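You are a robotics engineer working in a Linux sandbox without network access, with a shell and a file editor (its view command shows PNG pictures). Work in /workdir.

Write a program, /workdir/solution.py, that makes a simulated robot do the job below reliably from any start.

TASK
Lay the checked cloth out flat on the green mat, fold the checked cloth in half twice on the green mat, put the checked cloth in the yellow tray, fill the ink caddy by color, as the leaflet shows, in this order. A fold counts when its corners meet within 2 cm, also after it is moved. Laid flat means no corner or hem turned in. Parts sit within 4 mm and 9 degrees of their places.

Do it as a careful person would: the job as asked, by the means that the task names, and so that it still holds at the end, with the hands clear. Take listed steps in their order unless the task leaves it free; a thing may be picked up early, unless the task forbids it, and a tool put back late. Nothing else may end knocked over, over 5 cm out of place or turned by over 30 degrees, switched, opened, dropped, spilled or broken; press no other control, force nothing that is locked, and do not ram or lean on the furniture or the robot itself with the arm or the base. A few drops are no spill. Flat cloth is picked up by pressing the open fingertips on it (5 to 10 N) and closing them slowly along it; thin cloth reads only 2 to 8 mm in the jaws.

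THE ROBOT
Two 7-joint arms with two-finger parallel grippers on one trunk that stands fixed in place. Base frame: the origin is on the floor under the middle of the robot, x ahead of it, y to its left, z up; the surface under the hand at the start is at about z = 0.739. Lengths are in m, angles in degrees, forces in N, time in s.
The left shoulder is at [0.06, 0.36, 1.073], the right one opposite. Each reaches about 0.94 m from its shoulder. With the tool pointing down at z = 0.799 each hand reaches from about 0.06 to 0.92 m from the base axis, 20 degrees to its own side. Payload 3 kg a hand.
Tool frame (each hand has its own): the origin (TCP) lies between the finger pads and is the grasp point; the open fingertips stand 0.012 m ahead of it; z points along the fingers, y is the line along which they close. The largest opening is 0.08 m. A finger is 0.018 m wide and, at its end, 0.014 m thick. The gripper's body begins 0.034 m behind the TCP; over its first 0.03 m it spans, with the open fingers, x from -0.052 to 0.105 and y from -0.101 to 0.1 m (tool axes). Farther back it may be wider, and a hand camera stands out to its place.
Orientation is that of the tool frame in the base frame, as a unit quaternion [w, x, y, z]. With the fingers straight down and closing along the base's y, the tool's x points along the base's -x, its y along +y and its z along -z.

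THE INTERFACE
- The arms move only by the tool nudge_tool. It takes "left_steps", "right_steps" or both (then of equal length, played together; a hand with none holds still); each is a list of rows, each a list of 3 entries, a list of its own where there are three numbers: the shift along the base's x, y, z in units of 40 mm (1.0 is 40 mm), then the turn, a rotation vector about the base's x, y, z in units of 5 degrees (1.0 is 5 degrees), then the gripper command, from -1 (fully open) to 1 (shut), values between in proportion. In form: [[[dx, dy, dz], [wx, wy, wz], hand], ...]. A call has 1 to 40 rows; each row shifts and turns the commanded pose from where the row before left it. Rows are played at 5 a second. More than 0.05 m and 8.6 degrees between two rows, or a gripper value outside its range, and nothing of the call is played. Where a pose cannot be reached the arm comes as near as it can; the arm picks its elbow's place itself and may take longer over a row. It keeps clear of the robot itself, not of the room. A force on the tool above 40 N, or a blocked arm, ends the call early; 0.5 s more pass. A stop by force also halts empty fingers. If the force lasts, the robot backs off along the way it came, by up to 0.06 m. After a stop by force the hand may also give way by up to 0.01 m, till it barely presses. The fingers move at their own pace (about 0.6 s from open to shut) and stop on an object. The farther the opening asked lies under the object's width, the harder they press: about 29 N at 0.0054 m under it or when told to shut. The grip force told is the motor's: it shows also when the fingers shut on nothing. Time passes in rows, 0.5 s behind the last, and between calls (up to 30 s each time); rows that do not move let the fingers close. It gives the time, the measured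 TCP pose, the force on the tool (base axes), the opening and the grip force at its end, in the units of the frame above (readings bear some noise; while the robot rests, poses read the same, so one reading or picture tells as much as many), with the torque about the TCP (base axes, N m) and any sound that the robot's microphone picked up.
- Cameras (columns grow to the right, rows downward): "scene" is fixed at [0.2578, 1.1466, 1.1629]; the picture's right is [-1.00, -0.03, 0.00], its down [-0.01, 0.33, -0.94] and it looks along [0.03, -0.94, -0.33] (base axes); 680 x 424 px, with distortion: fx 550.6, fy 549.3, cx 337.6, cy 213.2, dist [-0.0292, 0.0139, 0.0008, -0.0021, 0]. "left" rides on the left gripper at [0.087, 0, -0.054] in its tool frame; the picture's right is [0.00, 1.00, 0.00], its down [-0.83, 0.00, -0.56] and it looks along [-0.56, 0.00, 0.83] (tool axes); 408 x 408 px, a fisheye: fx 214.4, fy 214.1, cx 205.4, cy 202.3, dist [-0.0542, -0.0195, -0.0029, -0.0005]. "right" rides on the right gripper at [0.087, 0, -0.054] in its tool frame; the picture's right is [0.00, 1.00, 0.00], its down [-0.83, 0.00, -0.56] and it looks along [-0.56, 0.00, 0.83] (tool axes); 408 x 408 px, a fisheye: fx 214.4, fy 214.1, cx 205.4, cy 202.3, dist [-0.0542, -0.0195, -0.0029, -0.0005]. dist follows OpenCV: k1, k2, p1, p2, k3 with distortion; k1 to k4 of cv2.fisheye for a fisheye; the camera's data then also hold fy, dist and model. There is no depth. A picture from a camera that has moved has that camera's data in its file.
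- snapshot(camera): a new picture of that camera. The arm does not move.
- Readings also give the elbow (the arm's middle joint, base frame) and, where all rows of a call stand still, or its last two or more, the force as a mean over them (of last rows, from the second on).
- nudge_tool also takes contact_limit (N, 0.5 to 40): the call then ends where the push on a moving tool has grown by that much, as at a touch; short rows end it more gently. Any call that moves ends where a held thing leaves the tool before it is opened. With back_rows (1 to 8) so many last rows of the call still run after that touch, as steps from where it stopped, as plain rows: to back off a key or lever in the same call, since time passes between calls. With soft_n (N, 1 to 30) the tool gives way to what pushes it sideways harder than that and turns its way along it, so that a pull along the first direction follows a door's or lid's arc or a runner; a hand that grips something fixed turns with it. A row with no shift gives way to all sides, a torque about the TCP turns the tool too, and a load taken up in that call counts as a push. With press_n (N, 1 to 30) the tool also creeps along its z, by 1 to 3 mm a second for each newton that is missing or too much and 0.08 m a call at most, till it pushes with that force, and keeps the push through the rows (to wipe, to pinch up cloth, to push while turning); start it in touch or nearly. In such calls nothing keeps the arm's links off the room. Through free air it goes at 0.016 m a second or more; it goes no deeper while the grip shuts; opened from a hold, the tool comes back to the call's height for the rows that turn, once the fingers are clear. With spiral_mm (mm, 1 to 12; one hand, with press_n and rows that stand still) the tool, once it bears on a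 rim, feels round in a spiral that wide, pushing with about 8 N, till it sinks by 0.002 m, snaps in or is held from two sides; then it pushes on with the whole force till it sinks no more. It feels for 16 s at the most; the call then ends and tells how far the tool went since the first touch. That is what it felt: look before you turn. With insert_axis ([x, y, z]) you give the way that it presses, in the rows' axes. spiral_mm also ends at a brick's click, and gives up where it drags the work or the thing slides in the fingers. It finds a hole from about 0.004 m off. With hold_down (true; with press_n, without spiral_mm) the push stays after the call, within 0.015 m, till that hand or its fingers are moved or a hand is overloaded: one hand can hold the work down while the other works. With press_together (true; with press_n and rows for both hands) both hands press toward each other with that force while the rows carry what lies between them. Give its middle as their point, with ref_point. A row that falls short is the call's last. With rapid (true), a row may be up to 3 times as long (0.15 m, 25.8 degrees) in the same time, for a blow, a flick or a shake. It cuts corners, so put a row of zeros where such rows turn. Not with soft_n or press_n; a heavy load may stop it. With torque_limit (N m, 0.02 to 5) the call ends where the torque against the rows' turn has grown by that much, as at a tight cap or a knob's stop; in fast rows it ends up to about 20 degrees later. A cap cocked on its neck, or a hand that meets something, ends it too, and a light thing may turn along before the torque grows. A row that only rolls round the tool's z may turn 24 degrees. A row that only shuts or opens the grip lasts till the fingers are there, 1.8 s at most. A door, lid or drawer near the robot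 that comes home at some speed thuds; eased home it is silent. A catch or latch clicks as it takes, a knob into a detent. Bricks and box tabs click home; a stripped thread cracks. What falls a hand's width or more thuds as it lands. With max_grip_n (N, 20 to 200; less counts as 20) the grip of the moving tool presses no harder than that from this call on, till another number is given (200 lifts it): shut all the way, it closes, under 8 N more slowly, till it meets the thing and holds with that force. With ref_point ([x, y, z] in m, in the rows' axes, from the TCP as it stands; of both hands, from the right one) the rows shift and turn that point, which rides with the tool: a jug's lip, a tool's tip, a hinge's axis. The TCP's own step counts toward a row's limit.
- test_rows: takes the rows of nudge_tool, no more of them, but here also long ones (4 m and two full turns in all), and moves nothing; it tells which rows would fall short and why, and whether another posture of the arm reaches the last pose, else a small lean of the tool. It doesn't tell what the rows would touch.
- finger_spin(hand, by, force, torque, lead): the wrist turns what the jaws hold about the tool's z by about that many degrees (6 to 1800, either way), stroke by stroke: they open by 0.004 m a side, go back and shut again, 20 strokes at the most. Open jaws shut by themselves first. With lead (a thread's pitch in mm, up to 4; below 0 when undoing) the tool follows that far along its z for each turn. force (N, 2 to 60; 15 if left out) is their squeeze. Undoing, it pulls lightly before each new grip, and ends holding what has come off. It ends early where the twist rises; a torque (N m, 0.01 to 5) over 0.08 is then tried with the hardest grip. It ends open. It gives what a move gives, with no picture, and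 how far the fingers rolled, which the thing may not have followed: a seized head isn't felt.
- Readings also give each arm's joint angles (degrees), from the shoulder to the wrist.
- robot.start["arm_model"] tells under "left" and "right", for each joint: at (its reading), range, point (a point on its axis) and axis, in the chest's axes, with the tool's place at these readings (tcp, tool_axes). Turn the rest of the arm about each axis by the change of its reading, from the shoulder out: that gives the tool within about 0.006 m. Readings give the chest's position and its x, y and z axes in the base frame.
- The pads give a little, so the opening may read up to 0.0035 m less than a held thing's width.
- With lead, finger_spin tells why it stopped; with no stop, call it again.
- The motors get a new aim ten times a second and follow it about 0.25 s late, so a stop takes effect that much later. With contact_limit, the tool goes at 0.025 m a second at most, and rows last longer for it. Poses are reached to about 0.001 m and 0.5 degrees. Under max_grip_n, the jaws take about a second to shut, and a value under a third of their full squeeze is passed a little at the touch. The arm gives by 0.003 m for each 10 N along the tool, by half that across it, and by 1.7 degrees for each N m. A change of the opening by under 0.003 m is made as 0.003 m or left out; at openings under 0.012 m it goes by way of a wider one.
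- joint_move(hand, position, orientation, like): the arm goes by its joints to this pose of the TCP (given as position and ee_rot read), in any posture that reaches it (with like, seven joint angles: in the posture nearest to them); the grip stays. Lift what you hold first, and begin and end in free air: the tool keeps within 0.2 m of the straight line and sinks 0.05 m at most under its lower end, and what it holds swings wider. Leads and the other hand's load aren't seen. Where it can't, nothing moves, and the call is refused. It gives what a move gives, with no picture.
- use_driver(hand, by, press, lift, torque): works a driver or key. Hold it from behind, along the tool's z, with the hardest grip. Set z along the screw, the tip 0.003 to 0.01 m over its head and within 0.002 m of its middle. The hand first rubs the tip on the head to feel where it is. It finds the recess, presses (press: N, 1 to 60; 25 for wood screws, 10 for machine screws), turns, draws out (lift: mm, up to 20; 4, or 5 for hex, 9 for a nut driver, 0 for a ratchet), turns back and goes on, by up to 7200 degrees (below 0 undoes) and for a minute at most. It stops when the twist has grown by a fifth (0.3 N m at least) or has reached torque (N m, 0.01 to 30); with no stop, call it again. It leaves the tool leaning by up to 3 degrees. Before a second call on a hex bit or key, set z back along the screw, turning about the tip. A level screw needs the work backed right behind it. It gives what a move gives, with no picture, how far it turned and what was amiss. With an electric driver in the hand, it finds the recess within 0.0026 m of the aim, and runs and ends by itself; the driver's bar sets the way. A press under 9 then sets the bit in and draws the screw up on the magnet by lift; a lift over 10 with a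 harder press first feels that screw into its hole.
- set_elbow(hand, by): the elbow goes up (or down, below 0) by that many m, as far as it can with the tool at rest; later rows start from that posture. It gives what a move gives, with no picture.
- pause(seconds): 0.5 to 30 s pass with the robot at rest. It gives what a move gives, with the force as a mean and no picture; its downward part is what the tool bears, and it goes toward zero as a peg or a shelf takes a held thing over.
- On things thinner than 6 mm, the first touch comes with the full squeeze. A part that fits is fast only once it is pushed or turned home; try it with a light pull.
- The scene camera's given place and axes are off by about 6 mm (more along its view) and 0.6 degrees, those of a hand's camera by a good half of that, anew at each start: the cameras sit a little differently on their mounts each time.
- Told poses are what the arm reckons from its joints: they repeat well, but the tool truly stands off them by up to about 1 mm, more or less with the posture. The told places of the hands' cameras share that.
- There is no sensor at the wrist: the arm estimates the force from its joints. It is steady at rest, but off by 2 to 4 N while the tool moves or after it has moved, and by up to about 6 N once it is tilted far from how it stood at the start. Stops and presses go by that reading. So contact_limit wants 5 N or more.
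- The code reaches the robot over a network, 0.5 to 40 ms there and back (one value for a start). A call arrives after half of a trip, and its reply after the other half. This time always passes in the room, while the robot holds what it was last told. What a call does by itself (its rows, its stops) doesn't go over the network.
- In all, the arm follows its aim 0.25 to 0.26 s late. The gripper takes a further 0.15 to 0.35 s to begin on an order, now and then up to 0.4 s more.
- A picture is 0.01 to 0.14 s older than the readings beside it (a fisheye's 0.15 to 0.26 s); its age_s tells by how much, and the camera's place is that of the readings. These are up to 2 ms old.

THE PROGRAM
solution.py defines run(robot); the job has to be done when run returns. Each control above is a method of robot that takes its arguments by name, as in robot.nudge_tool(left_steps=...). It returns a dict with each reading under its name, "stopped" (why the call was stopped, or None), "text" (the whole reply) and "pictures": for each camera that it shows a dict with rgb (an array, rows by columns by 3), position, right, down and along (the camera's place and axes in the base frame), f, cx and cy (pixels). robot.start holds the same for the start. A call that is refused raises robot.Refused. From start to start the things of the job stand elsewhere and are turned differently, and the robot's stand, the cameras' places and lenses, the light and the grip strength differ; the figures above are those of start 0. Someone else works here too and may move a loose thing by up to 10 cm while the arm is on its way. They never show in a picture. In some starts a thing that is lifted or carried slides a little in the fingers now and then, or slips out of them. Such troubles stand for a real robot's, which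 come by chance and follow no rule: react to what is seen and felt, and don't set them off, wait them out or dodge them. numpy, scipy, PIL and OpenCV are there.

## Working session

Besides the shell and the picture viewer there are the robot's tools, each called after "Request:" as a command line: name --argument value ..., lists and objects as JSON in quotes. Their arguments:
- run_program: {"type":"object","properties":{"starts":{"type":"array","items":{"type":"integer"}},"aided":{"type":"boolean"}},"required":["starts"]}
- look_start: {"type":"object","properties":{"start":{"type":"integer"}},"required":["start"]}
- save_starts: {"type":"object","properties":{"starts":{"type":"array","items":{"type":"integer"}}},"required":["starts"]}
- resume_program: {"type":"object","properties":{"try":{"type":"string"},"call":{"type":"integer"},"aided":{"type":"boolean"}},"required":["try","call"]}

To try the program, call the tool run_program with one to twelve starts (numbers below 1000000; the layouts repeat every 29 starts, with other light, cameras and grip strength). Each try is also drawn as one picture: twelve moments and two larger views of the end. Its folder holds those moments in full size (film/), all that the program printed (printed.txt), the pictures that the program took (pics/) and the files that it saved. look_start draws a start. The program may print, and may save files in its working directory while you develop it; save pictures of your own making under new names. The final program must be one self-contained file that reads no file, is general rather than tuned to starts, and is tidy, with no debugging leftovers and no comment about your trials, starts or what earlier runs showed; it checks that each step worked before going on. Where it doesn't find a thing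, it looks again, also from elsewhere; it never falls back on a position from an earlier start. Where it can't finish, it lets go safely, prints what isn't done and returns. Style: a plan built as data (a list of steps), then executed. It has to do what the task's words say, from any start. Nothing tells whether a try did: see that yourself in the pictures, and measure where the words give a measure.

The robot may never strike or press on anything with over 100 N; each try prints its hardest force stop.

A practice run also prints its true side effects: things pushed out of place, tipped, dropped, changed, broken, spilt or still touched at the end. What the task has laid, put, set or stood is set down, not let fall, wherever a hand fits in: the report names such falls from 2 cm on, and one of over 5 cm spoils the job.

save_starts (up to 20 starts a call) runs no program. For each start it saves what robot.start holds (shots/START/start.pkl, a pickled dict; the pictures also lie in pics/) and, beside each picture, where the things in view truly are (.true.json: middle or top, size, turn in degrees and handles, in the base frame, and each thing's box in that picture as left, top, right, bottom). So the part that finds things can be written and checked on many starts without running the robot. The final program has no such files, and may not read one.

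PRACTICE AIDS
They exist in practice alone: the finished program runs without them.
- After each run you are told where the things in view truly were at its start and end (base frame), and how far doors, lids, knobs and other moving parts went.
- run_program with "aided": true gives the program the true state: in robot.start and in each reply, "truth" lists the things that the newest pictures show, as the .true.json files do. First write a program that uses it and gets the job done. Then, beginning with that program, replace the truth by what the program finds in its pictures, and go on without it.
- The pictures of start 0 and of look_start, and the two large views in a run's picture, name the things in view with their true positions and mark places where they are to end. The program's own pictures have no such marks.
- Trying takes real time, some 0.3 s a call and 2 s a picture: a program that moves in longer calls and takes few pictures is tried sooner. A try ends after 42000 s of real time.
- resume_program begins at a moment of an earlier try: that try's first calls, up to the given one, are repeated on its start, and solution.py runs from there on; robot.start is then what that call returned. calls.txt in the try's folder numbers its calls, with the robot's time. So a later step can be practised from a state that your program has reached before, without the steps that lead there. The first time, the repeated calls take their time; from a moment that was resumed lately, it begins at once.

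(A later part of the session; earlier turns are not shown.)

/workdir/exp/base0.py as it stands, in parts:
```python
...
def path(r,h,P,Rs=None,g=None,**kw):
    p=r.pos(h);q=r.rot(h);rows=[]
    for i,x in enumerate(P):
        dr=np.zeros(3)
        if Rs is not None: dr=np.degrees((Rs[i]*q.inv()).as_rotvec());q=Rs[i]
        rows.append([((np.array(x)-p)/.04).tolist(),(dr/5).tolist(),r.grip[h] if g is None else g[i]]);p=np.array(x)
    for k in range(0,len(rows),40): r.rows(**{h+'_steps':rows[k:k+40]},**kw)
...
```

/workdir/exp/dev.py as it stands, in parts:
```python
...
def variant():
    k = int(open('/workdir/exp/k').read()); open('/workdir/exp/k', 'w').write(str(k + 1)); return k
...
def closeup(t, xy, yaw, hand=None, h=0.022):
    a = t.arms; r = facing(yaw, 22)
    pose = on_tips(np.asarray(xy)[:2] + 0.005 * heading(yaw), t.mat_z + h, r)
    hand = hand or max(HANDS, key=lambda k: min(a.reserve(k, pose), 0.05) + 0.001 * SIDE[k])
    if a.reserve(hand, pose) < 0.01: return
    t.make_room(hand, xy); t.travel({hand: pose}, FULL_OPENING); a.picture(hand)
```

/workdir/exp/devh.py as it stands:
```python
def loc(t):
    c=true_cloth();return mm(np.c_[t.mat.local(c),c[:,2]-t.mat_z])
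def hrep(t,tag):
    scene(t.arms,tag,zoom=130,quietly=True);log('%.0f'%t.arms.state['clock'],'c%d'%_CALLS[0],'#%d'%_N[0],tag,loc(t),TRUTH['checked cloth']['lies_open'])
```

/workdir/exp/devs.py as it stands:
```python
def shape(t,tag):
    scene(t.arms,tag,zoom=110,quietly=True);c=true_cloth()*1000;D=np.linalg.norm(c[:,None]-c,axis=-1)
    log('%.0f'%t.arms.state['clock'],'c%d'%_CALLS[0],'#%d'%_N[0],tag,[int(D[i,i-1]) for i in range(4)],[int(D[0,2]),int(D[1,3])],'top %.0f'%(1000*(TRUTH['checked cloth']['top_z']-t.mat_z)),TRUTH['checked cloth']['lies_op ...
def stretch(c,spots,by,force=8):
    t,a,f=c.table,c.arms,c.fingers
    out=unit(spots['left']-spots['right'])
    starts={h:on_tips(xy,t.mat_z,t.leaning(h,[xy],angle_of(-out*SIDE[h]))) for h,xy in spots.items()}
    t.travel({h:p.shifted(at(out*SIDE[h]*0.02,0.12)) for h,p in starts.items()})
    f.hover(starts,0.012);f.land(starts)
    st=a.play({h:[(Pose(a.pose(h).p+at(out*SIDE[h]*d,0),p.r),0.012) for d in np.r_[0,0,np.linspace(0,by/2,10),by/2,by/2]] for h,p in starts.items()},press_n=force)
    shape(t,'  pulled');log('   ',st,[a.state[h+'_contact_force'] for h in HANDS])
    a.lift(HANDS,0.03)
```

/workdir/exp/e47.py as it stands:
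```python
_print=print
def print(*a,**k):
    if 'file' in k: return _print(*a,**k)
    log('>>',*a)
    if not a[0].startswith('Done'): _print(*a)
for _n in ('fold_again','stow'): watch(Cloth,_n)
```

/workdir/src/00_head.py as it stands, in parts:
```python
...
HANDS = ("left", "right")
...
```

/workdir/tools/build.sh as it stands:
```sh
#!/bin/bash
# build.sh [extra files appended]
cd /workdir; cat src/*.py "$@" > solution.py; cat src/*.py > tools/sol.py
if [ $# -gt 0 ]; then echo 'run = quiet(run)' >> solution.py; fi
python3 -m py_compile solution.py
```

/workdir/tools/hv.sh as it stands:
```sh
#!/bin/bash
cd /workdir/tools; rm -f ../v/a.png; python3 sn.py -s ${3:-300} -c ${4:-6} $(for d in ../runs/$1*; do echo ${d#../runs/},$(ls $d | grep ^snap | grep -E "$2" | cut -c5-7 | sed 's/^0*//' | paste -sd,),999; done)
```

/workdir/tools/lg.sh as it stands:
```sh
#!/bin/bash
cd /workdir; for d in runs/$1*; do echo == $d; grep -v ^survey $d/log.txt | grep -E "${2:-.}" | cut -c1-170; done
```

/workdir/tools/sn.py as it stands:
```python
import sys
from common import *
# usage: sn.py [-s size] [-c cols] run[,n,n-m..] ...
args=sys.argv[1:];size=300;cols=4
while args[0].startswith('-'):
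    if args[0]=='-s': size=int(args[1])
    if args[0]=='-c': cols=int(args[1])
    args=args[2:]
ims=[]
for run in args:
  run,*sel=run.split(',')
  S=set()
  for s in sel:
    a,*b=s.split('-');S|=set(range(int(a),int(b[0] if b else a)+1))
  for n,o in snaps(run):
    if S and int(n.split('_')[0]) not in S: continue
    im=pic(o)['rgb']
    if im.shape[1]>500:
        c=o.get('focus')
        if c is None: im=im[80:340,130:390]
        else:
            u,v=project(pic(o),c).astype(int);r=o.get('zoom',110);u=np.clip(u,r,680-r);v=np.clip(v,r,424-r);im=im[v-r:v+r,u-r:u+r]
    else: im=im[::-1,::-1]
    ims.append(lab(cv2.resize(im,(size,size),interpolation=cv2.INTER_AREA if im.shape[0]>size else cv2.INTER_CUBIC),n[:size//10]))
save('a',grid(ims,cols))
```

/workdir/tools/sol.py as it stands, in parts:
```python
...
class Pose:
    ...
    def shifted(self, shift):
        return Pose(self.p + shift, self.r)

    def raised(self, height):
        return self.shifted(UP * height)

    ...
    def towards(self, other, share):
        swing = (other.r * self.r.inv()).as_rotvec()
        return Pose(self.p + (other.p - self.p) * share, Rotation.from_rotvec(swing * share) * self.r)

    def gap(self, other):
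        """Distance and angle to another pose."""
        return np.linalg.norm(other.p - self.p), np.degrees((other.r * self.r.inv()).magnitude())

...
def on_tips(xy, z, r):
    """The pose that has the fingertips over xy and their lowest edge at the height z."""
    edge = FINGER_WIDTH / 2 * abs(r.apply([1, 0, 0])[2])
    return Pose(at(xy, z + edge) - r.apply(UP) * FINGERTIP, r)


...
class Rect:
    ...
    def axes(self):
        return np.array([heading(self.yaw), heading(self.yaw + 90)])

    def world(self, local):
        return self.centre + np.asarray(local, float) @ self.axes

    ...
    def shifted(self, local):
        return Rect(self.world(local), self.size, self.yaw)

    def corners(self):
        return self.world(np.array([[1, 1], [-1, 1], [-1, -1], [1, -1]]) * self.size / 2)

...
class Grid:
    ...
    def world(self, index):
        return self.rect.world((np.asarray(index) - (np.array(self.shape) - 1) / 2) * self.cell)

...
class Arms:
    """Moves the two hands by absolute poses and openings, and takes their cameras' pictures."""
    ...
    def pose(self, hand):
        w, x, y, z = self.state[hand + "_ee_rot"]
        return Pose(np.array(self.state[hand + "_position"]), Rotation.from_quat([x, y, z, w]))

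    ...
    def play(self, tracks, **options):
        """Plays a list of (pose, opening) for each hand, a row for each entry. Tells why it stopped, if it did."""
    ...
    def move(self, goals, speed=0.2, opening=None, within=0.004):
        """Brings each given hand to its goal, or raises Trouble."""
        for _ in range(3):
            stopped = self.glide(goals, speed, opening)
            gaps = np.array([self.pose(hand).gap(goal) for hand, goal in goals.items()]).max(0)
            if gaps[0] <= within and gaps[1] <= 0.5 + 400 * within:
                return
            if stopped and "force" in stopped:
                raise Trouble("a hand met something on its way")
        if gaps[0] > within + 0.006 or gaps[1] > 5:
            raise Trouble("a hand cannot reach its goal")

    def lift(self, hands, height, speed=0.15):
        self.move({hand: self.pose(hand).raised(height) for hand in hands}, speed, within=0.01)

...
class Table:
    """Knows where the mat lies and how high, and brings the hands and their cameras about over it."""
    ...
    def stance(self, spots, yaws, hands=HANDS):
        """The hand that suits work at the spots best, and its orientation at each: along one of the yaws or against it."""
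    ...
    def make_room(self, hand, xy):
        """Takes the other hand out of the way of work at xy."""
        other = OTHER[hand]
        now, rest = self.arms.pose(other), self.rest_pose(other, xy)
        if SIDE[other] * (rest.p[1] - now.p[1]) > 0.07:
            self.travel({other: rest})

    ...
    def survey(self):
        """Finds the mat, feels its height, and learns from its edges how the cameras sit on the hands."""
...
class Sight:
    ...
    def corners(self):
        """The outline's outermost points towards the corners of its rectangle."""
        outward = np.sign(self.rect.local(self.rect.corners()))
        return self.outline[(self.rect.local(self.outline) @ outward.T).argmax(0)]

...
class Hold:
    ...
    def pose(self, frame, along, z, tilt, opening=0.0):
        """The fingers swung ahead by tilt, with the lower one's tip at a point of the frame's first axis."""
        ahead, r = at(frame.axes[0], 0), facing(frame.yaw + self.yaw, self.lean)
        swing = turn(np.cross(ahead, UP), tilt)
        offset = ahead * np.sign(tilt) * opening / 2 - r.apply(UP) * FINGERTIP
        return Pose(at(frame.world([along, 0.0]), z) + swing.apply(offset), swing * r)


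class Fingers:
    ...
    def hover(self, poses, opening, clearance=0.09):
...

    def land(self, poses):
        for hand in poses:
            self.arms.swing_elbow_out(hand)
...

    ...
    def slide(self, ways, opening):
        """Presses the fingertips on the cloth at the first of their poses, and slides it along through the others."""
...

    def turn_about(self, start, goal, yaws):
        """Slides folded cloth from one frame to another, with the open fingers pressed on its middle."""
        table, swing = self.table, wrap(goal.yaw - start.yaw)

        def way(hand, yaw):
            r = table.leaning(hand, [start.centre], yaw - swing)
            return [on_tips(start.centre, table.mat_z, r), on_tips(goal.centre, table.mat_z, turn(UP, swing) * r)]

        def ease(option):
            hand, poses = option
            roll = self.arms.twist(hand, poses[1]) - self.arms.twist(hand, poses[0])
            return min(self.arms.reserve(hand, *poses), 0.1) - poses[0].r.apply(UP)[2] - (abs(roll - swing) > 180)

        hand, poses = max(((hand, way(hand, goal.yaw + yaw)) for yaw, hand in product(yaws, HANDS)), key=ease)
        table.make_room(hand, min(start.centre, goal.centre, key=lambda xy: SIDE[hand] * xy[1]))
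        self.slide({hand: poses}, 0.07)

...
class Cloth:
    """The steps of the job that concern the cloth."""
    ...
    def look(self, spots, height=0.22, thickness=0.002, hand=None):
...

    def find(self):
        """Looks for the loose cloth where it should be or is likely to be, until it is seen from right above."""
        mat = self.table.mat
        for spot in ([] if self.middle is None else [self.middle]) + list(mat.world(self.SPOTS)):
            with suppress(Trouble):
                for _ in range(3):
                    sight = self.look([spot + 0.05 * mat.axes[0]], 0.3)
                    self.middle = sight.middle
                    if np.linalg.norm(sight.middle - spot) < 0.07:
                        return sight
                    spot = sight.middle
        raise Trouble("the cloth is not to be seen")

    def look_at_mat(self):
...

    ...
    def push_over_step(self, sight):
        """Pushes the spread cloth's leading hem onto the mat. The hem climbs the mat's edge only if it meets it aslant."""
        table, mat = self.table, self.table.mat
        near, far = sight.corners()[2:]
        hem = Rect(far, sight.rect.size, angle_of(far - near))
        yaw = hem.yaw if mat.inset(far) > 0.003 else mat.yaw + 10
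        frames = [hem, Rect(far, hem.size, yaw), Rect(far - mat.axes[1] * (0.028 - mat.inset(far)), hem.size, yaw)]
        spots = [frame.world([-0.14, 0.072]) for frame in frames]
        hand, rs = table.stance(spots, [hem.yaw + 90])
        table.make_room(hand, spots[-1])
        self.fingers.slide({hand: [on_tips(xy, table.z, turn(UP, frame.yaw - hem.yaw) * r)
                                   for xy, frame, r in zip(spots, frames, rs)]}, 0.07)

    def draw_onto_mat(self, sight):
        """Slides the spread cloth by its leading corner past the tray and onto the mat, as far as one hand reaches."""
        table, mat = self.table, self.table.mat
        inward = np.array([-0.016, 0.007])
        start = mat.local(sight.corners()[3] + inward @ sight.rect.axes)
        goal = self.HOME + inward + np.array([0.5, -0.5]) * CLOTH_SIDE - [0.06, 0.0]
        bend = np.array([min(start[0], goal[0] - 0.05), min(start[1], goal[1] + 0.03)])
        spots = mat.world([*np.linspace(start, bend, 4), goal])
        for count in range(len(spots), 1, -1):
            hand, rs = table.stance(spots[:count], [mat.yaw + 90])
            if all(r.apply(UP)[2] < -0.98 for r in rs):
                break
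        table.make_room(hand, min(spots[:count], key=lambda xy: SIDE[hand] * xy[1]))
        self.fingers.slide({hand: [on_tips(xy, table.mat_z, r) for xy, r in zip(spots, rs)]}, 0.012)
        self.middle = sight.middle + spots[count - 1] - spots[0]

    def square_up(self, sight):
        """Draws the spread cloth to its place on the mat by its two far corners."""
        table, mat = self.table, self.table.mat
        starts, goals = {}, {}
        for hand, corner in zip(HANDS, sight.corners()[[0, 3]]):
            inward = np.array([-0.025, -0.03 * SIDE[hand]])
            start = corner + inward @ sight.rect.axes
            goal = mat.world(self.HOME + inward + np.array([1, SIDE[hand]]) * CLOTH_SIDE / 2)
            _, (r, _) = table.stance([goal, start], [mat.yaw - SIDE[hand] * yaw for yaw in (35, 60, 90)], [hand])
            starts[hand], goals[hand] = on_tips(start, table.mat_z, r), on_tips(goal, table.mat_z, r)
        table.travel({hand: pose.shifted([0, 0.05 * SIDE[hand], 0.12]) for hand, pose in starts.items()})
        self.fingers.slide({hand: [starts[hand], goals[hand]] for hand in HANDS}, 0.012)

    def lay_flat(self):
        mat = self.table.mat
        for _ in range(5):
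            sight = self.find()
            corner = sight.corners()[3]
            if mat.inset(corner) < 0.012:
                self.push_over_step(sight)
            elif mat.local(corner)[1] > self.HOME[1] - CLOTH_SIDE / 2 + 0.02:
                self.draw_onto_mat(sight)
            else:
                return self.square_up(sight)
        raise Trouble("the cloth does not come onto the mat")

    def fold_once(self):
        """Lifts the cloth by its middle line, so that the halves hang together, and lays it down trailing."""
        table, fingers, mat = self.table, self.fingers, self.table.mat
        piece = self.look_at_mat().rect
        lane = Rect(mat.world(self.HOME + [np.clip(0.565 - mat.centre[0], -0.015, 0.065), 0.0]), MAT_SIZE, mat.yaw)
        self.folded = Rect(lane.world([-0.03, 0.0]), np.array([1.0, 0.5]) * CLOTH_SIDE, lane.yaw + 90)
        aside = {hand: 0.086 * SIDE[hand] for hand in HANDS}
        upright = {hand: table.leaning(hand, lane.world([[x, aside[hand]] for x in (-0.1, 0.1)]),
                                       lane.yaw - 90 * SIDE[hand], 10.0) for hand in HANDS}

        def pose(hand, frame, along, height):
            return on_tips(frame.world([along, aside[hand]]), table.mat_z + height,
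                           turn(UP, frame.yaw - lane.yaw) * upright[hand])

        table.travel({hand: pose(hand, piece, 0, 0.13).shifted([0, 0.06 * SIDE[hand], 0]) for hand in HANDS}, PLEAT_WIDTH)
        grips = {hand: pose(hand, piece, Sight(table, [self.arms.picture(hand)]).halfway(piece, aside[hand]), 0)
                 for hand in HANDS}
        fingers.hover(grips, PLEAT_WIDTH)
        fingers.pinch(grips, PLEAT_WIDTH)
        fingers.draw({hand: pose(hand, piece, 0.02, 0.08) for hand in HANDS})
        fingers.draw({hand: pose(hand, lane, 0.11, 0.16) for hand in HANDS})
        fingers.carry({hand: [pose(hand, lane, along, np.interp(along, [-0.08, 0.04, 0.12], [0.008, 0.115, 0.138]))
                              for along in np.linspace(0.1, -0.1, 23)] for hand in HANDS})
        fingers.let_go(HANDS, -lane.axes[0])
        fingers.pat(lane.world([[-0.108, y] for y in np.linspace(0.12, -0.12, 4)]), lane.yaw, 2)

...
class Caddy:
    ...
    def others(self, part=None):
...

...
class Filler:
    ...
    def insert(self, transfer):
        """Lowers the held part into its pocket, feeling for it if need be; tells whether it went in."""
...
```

```bash
cd /workdir && for s in 3 123; do grep -B6 -A1 -E "square_up._w.slide" runs/113_start$s/moves.txt | sed -E 's/array//g; s/, \[[-0-9., ]{35,}\]\)/)/g' | cut -c1-420; echo; done; cd tools;  python3 sn.py -s 400 -c 4 113_start3,15,16,17,18 113_start123,15,16,17,18
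```

```text
92.2 80 square_up.travel.move.glide {} ('left', 14, ([0.7027, 0.1002, 0.8736]), ([0.7026, 0.1008, 0.8732]), '0.1', 0.0801, 0.1, [-0.3, 3.7, -2.2]) ('right', 14, ([ 0.7406, -0.2455,  0.8712]), ([ 0.7399, -0.2459,  0.8718]), '0.1', 0.0799, 0.1, [-1.1, 0.5, -1.5]) []
93.5 81 hover.travel.move.glide {} ('left', 4, ([0.7027, 0.0502, 0.8262]), ([0.7022, 0.0504, 0.8259]), '0.2', 0.0116, 0.1, [0.9, 2.4, -0.1]) ('right', 4, ([ 0.7406, -0.1955,  0.8262]), ([ 0.7407, -0.1953,  0.8265]), '0.3', 0.0119, 0.1, [-0.5, -0.2, -1.0]) []
94.8 81 hover.travel.move.glide {} ('left', 4, ([0.7027, 0.0502, 0.7816]), ([0.7026, 0.0501, 0.7826]), '0.2', 0.0116, 0.1, [-1.0, 3.1, 1.2]) ('right', 4, ([ 0.7406, -0.1955,  0.7792]), ([ 0.7406, -0.1951,  0.7782]), '0.3', 0.0119, 0.0, [0.1, -0.1, 0.7]) []
95.7 82 slide.land.move.glide {} ('left', 2, ([0.7027, 0.0502, 0.7626]), ([0.7031, 0.0509, 0.7626]), '0.3', 0.0116, 0.1, [-1.7, 2.7, -0.8]) ('right', 2, ([ 0.7406, -0.1955,  0.7602]), ([ 0.7403, -0.1955,  0.7602]), '0.4', 0.0119, 0.0, [-1.4, -0.2, -0.9]) []
97.2 84 slide.land.touch_down.glide {'contact_limit': 5.0} ('left', 7, ([0.7027, 0.0502, 0.7416]), ([0.7037, 0.0502, 0.7557]), '0.2', 0.0116, 0.1, [0.0, 2.1, 0.7]) ["stopped in row 5 (left hand): the force on the tool changed by as much as was asked; the commanded pose now lies on the row's line, as far along as the tool got"]
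98.8 87 slide.land.touch_down.glide {'contact_limit': 5.0} ('right', 8, ([ 0.7406, -0.1955,  0.7392]), ([ 0.741 , -0.1953,  0.7531]), '0.3', 0.0119, 0.0, [-0.3, 0.2, 0.9]) ["stopped in row 5 (right hand): the force on the tool changed by as much as was asked; the commanded pose now lies on the row's line, as far along as the tool got"]
101.7 93 lay_flat.square_up._w.slide {'press_n': 5} ('left', 12, ([0.8281, 0.0444, 0.7555]), ([0.8276, 0.0442, 0.7558]), '0.2', 0.0116, 0.0, [0.3, 3.5, 0.1]) ('right', 12, ([ 0.8041, -0.1993,  0.7531]), ([ 0.8037, -0.1992,  0.7527]), '0.2', 0.0117, 0.0, [-1.5, -0.2, 6.2]) []
102.6 94 slide.lift.move.glide {} ('left', 1, ([0.8276, 0.0442, 0.7838]), ([0.8273, 0.0441, 0.7838]), '0.1', 0.0116, 0.1, [-1.1, 3.2, -0.7]) ('right', 1, ([ 0.8037, -0.1992,  0.7807]), ([ 0.8027, -0.1997,  0.7773]), '0.1', 0.0119, 0.1, [-0.4, -0.8, 1.1]) []

97.6 80 square_up.travel.move.glide {} ('left', 12, ([0.7697, 0.1774, 0.8778]), ([0.7701, 0.1764, 0.8777]), '0.1', 0.0798, 0.1, [-0.2, 0.0, -0.7]) ('right', 12, ([ 0.7719, -0.1723,  0.8771]), ([ 0.7719, -0.1723,  0.8767]), '0.2', 0.0123, 0.1, [-0.5, -1.2, 0.4]) []
99.5 81 hover.travel.move.glide {} ('left', 4, ([0.7697, 0.1274, 0.8305]), ([0.7698, 0.1276, 0.8305]), '0.4', 0.0119, 0.1, [-0.5, -0.7, -0.2]) ('right', 4, ([ 0.7719, -0.1223,  0.8305]), ([ 0.7723, -0.1225,  0.8303]), '0.1', 0.0123, 0.0, [-0.4, -2.0, 1.9]) []
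100.8 82 hover.travel.move.glide {} ('left', 4, ([0.7697, 0.1274, 0.7858]), ([0.7699, 0.1275, 0.7859]), '0.4', 0.0119, 0.0, [0.2, -0.9, 0.1]) ('right', 4, ([ 0.7719, -0.1223,  0.7851]), ([ 0.7719, -0.1219,  0.7863]), '0.1', 0.0123, 0.1, [-1.4, -1.2, 1.9]) []
102.0 82 slide.land.move.glide {} ('left', 3, ([0.7697, 0.1274, 0.7668]), ([0.7694, 0.1279, 0.7669]), '0.4', 0.0119, 0.1, [-0.1, -0.1, 0.9]) ('right', 3, ([ 0.7719, -0.1223,  0.7661]), ([ 0.7714, -0.1224,  0.7656]), '0.3', 0.0123, 0.0, [-1.7, -1.1, 2.0]) []
103.5 84 slide.land.touch_down.glide {'contact_limit': 5.0} ('left', 8, ([0.7697, 0.1274, 0.7458]), ([0.7702, 0.1277, 0.7601]), '0.5', 0.0119, 0.0, [0.0, -0.5, 1.4]) ["stopped in row 5 (left hand): the force on the tool changed by as much as was asked; the commanded pose now lies on the row's line, as far along as the tool got"]
104.9 87 slide.land.touch_down.glide {'contact_limit': 5.0} ('right', 7, ([ 0.7719, -0.1223,  0.7451]), ([ 0.7724, -0.1223,  0.7589]), '0.3', 0.0123, 0.0, [-1.3, -0.1, 1.5]) ["stopped in row 4 (right hand): the force on the tool changed by as much as was asked; the commanded pose now lies on the row's line, as far along as the tool got"]
107.1 92 lay_flat.square_up._w.slide {'press_n': 5} ('left', 8, ([0.8487, 0.1226, 0.7602]), ([0.8489, 0.122 , 0.7609]), '0.3', 0.0119, 0.1, [-0.4, 1.1, 0.3]) ('right', 8, ([ 0.8317, -0.1229,  0.7589]), ([ 0.8307, -0.1228,  0.7593]), '0.4', 0.0123, 0.1, [-1.6, -0.6, 1.2]) []
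108.0 93 slide.lift.move.glide {} ('left', 1, ([0.8489, 0.122 , 0.7889]), ([0.8488, 0.1223, 0.7884]), '0.2', 0.0119, 0.1, [-0.9, 0.2, 0.8]) ('right', 1, ([ 0.8307, -0.1228,  0.7873]), ([ 0.831 , -0.1232,  0.7874]), '0.1', 0.0123, 0.1, [0.0, -1.0, 1.1]) []
```

View /workdir/v/a.png

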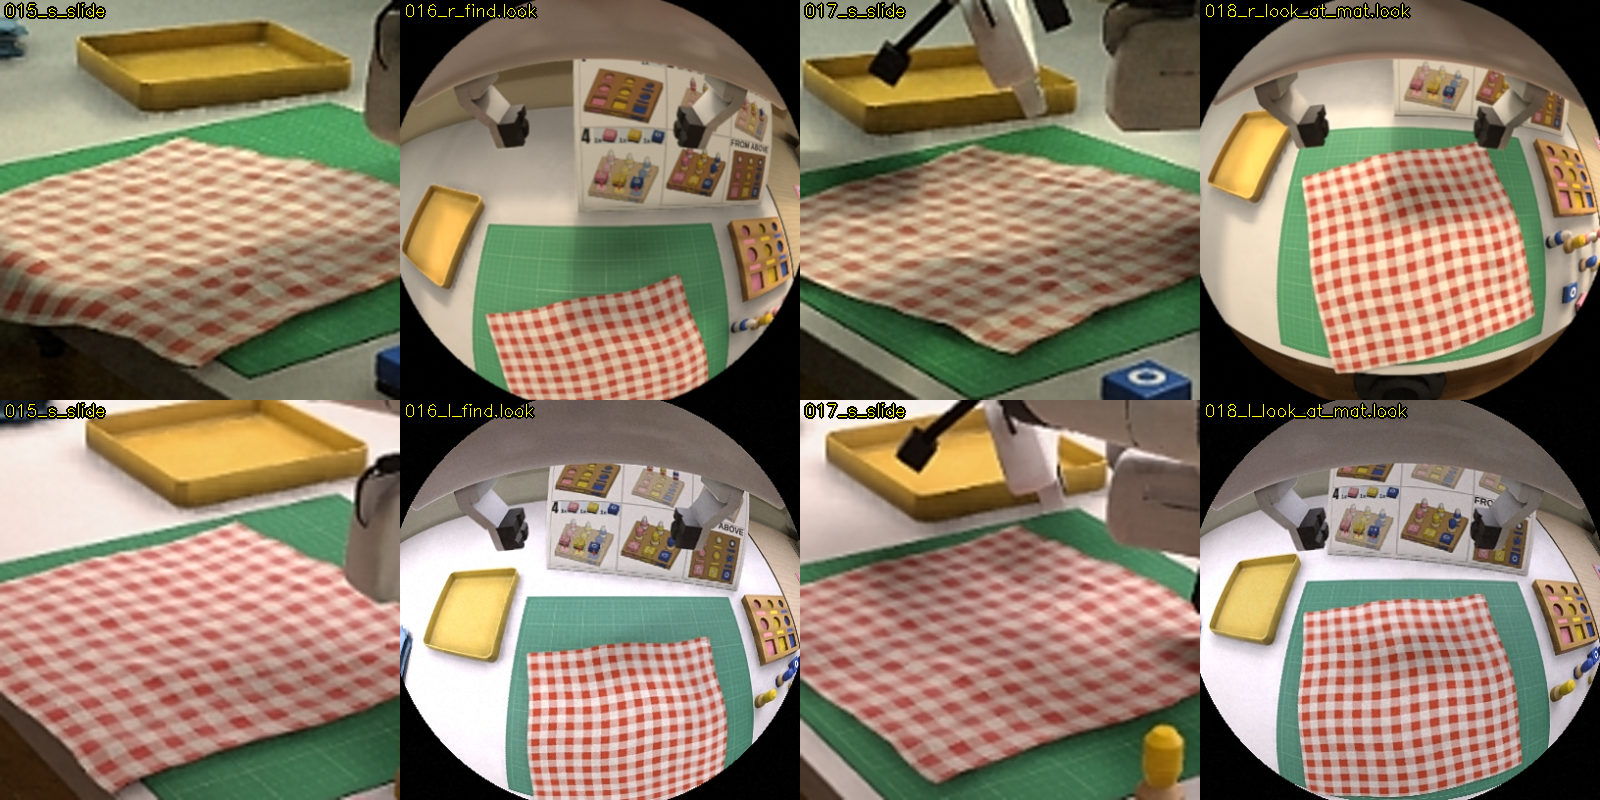

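```bash
cd /workdir && python3 - <<'EOF'
import sys; sys.path.insert(0,'tools'); from ed import *
fn('60','slide','''    def slide(self, ways, opening=0.012, force=8, squeeze=0.0):
        """Presses the fingertips on the cloth at the first of their poses, and slides it along through the others.

        A squeeze raises a low wave between the fingers.
        """
        starts = {hand: way[0] for hand, way in ways.items()}
        self.hover(starts, opening)
        self.land(starts)
        for leg in range(1, max(map(len, ways.values()))):
            distance, angle = np.max([way[leg - 1].gap(way[leg]) for way in ways.values()], 0)
            shares = np.r_[0, np.linspace(0, 1, int(max(distance / 0.012, angle / 3, 3)) + 1)]
            sunk = {hand: self.arms.pose(hand).p[2] - way[leg - 1].p[2] for hand, way in ways.items()}
            if self.arms.play({hand: [(way[leg - 1].towards(way[leg], share).raised(sunk[hand]), opening - squeeze)
                                      for share in shares] for hand, way in ways.items()}, press_n=force):
                break
        self.arms.lift(ways, self.HOVER)
''')
sub('60','self.slide({hand: poses}, 0.07)','self.slide({hand: poses}, 0.07, force)')
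sub('60','def turn_about(self, start, goal, yaws):','def turn_about(self, start, goal, yaws, force):')
sub('60','''        for _ in range(3):
            self.fingers.turn_about(end.shifted(middle), goal.shifted(middle), yaws)''','''        for force in (5, 7, 9):
            self.fingers.turn_about(end.shifted(middle), goal.shifted(middle), yaws, force)''')
sub('60','in zip(spots, rs)]}, 0.012)','in zip(spots, rs)]})')
sub('60','for hand in HANDS}, 0.012)','for hand in HANDS})')
sub('60','in zip(spots, frames, rs)]}, 0.07)','in zip(spots, frames, rs)]}, 0.07, squeeze=0.005)')
EOF
cat > exp/e60.py <<'EOF'
def run(robot):
    a=Arms(robot);t=Table(a);t.survey();c=Cloth(t);mat=t.mat;f=c.fingers
    k=variant()
    s=c.look_at_mat();shape(t,'start')
    corner=s.corners()[3];closeup(t,corner+mat.axes[0]*-0.02,mat.yaw+100)
    if k==0:
        start=s.corners()[0]+np.array([-0.06,-0.06])@s.rect.axes;goal=start+mat.axes[1]*0.07
    elif k==1:
        start=corner+np.array([-0.025,0.016])@s.rect.axes;goal=start+mat.axes[1]*0.045
    hand,rs=t.stance([start,goal],[mat.yaw+90]);t.make_room(hand,start)
    f.slide({hand:[on_tips(xy,t.mat_z,r) for xy,r in zip((start,goal),rs)]},force=5)
    shape(t,'slid');s=c.look_at_mat()
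    corner=s.corners()[3];closeup(t,corner+mat.axes[0]*-0.02,mat.yaw+100)
EOF
echo 0 > exp/k; tools/build.sh exp/dev.py exp/devh.py exp/devs.py exp/e60.py; tail -1 runs/113_start22/calls.txt
```

```text
84 128.6 s snapshot
```

Request:
resume_program --try "113_start22" --call 84 --aided true

```text
start 22: the program ran to its end; ended at 172 s after 29 calls; force stops 0; side effects: none; picture: runs/114_start22/film.png
truly, at the start (base frame, m): checked cloth middle [0.555, 0.382, 0.74], its own corners [[0.46, 0.546, 0.683], [0.44, 0.245, 0.683], [0.686, 0.223, 0.746], [0.701, 0.505, 0.785]], 84% lying open; green mat top [0.638, -0.007, 0.747], turned -94.0 degrees; yellow tray top [0.858, 0.319, 0.749], turned -96.0 degrees; pink ink cube middle [0.549, -0.447, 0.755], turned -91.0 degrees; pink dauber middle [0.523, -0.394, 0.771], turned -88.0 degrees; pink ink refill middle [0.522, -0.336, 0.775], turned 89.0 degrees; yellow ink cube middle [0.47, -0.362, 0.755], turned -87.0 degrees; yellow dauber middle [0.472, -0.306, 0.771], turned 57.0 degrees; yellow ink refill middle [0.589, -0.343, 0.775], turned 35.0 degrees; blue ink cube middle [0.468, -0.233, 0.755], turned 143.0 degrees; blue dauber middle [0.531, -0.281, 0.771], turned 110.0 degrees; blue ink refill middle [0.58, -0.226, 0.775], turned -64.0 degrees; oak ink caddy middle [0.711, -0.338, 0.756], turned -94.0 degrees; yellow tray middle [0.858, 0.319, 0.759], turned -96.0 degrees
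truly, at the end (base frame, m): checked cloth middle [0.657, 0.078, 0.748], its own corners [[0.498, 0.23, 0.746], [0.517, -0.071, 0.748], [0.801, -0.038, 0.748], [0.802, 0.225, 0.746]], 97% lying open; green mat top [0.638, -0.007, 0.747], turned -94.0 degrees; yellow tray top [0.858, 0.319, 0.749], turned -96.0 degrees; pink ink cube middle [0.549, -0.447, 0.755], turned -91.0 degrees; pink dauber middle [0.523, -0.394, 0.771], turned -88.0 degrees; pink ink refill middle [0.522, -0.336, 0.775], turned 89.0 degrees; yellow ink cube middle [0.47, -0.362, 0.755], turned -87.0 degrees; yellow dauber middle [0.472, -0.306, 0.771], turned 57.0 degrees; yellow ink refill middle [0.589, -0.343, 0.775], turned 35.0 degrees; blue ink cube middle [0.468, -0.233, 0.755], turned 143.0 degrees; blue dauber middle [0.531, -0.281, 0.771], turned 110.0 degrees; blue ink refill middle [0.58, -0.226, 0.775], turned -64.0 degrees; ink caddy leaflet middle [0.977, -0.165, 0.877], turned -103.0 degrees; oak ink caddy middle [0.711, -0.338, 0.756], turned -94.0 degrees; yellow tray middle [0.858, 0.319, 0.759], turned -96.0 degrees; folded blue baby t-shirt middle [0.677, 0.586, 0.773]
```

Request:
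resume_program --try "113_start22" --call 84 --aided true

```text
start 22: the program ran to its end; ended at 168 s after 28 calls; force stops 0; side effects: none; picture: runs/115_start22/film.png
truly, at the start (base frame, m): checked cloth middle [0.555, 0.382, 0.74], its own corners [[0.46, 0.546, 0.683], [0.44, 0.245, 0.683], [0.686, 0.223, 0.746], [0.701, 0.505, 0.785]], 84% lying open; green mat top [0.638, -0.007, 0.747], turned -94.0 degrees; yellow tray top [0.858, 0.319, 0.749], turned -96.0 degrees; pink ink cube middle [0.549, -0.447, 0.755], turned -91.0 degrees; pink dauber middle [0.523, -0.394, 0.771], turned -88.0 degrees; pink ink refill middle [0.522, -0.336, 0.775], turned 89.0 degrees; yellow ink cube middle [0.47, -0.362, 0.755], turned -87.0 degrees; yellow dauber middle [0.472, -0.306, 0.771], turned 57.0 degrees; yellow ink refill middle [0.589, -0.343, 0.775], turned 35.0 degrees; blue ink cube middle [0.468, -0.233, 0.755], turned 143.0 degrees; blue dauber middle [0.531, -0.281, 0.771], turned 110.0 degrees; blue ink refill middle [0.58, -0.226, 0.775], turned -64.0 degrees; oak ink caddy middle [0.711, -0.338, 0.756], turned -94.0 degrees; yellow tray middle [0.858, 0.319, 0.759], turned -96.0 degrees
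truly, at the end (base frame, m): checked cloth middle [0.642, 0.027, 0.749], its own corners [[0.5, 0.192, 0.748], [0.486, -0.11, 0.748], [0.778, -0.073, 0.748], [0.801, 0.155, 0.748]], 92% lying open; green mat top [0.638, -0.007, 0.747], turned -94.0 degrees; yellow tray top [0.858, 0.319, 0.749], turned -96.0 degrees; pink ink cube middle [0.549, -0.447, 0.755], turned -91.0 degrees; pink dauber middle [0.523, -0.394, 0.771], turned -88.0 degrees; pink ink refill middle [0.522, -0.336, 0.775], turned 89.0 degrees; yellow ink cube middle [0.47, -0.362, 0.755], turned -87.0 degrees; yellow dauber middle [0.472, -0.306, 0.771], turned 57.0 degrees; yellow ink refill middle [0.589, -0.343, 0.775], turned 35.0 degrees; blue ink cube middle [0.468, -0.233, 0.755], turned 143.0 degrees; blue dauber middle [0.531, -0.281, 0.771], turned 110.0 degrees; blue ink refill middle [0.58, -0.226, 0.775], turned -64.0 degrees; ink caddy leaflet middle [0.977, -0.165, 0.877], turned -103.0 degrees; oak ink caddy middle [0.711, -0.338, 0.756], turned -94.0 degrees; yellow tray middle [0.858, 0.319, 0.759], turned -96.0 degrees
```

```bash
cd /workdir && tools/lg.sh '11[45]'; tools/hv.sh '11[45]' 'closeup|s_start|s_slid\.' 400 4
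```

```text
== runs/114_start22
   sight [1, 2] at [1,34] size [300,286] yaw -1.4 area 0.95 gaps [3,8,0,1]
132 c5 #3 start [303, 297, 296, 269] [410, 413] top 17 0.97
155 c18 #5 slide 11.9 sides [304, 301, 285, 263] top 16 0.97
155 c19 #6 slid [304, 301, 285, 263] [404, 410] top 16 0.97
   sight [7, 8] at [15,86] size [295,288] yaw 5.2 area 0.94 gaps [11,7,3,8]
== runs/115_start22
   sight [1, 2] at [0,36] size [302,286] yaw -1.5 area 0.96 gaps [3,7,0,1]
132 c5 #3 start [303, 297, 296, 269] [410, 413] top 17 0.97
150 c17 #5 slide 11.9 sides [303, 302, 294, 229] top 21 0.92
150 c18 #6 slid [303, 302, 294, 229] [384, 411] top 21 0.92
   sight [7, 8] at [3,38] size [300,281] yaw -0.2 area 0.91 gaps [3,6,3,32]
```

View /workdir/v/a.png

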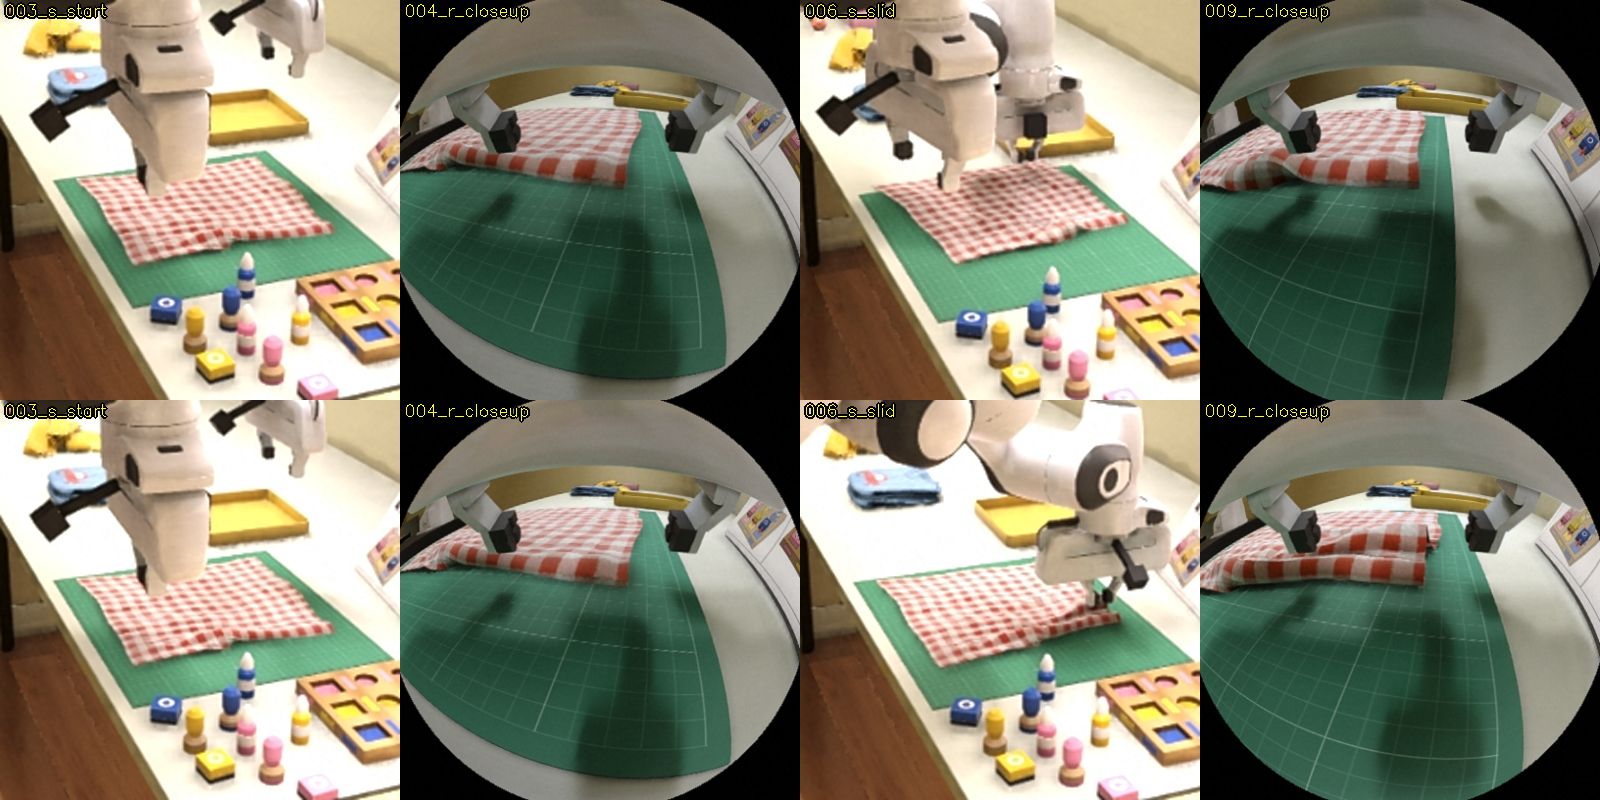

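```bash
cd /workdir && python3 - <<'EOF'
import sys; sys.path.insert(0,'tools'); from ed import *
sub('60','else mat.yaw + 10','else mat.yaw + 14')
sub('60','frame.world([-0.14, 0.072])','frame.world([-0.13, 0.08])')
sub('60','''                return self.square_up(sight)''','''                return self.square_up(self.look_at_mat())''')
sub('60','''                    sight = self.look([spot + 0.05 * mat.axes[0]], 0.3)''','''                    sight = self.look([spot + 0.02 * mat.axes[0]], 0.3)''')
sub('60','''        self.middle = sight.middle + spots[count - 1] - spots[0]
''','''        self.middle = spots[count - 1] + np.array([-0.12, 0.15]) @ mat.axes
''')
EOF
cat > exp/e61.py <<'EOF'
_mp=make_plan
def make_plan(r):
    p=_mp(r)[:2]
    for s in p: s.attempts=1
    return p
EOF
tools/build.sh exp/dev.py exp/devc.py exp/e47.py exp/e61.py
```

```text
(no output)
```

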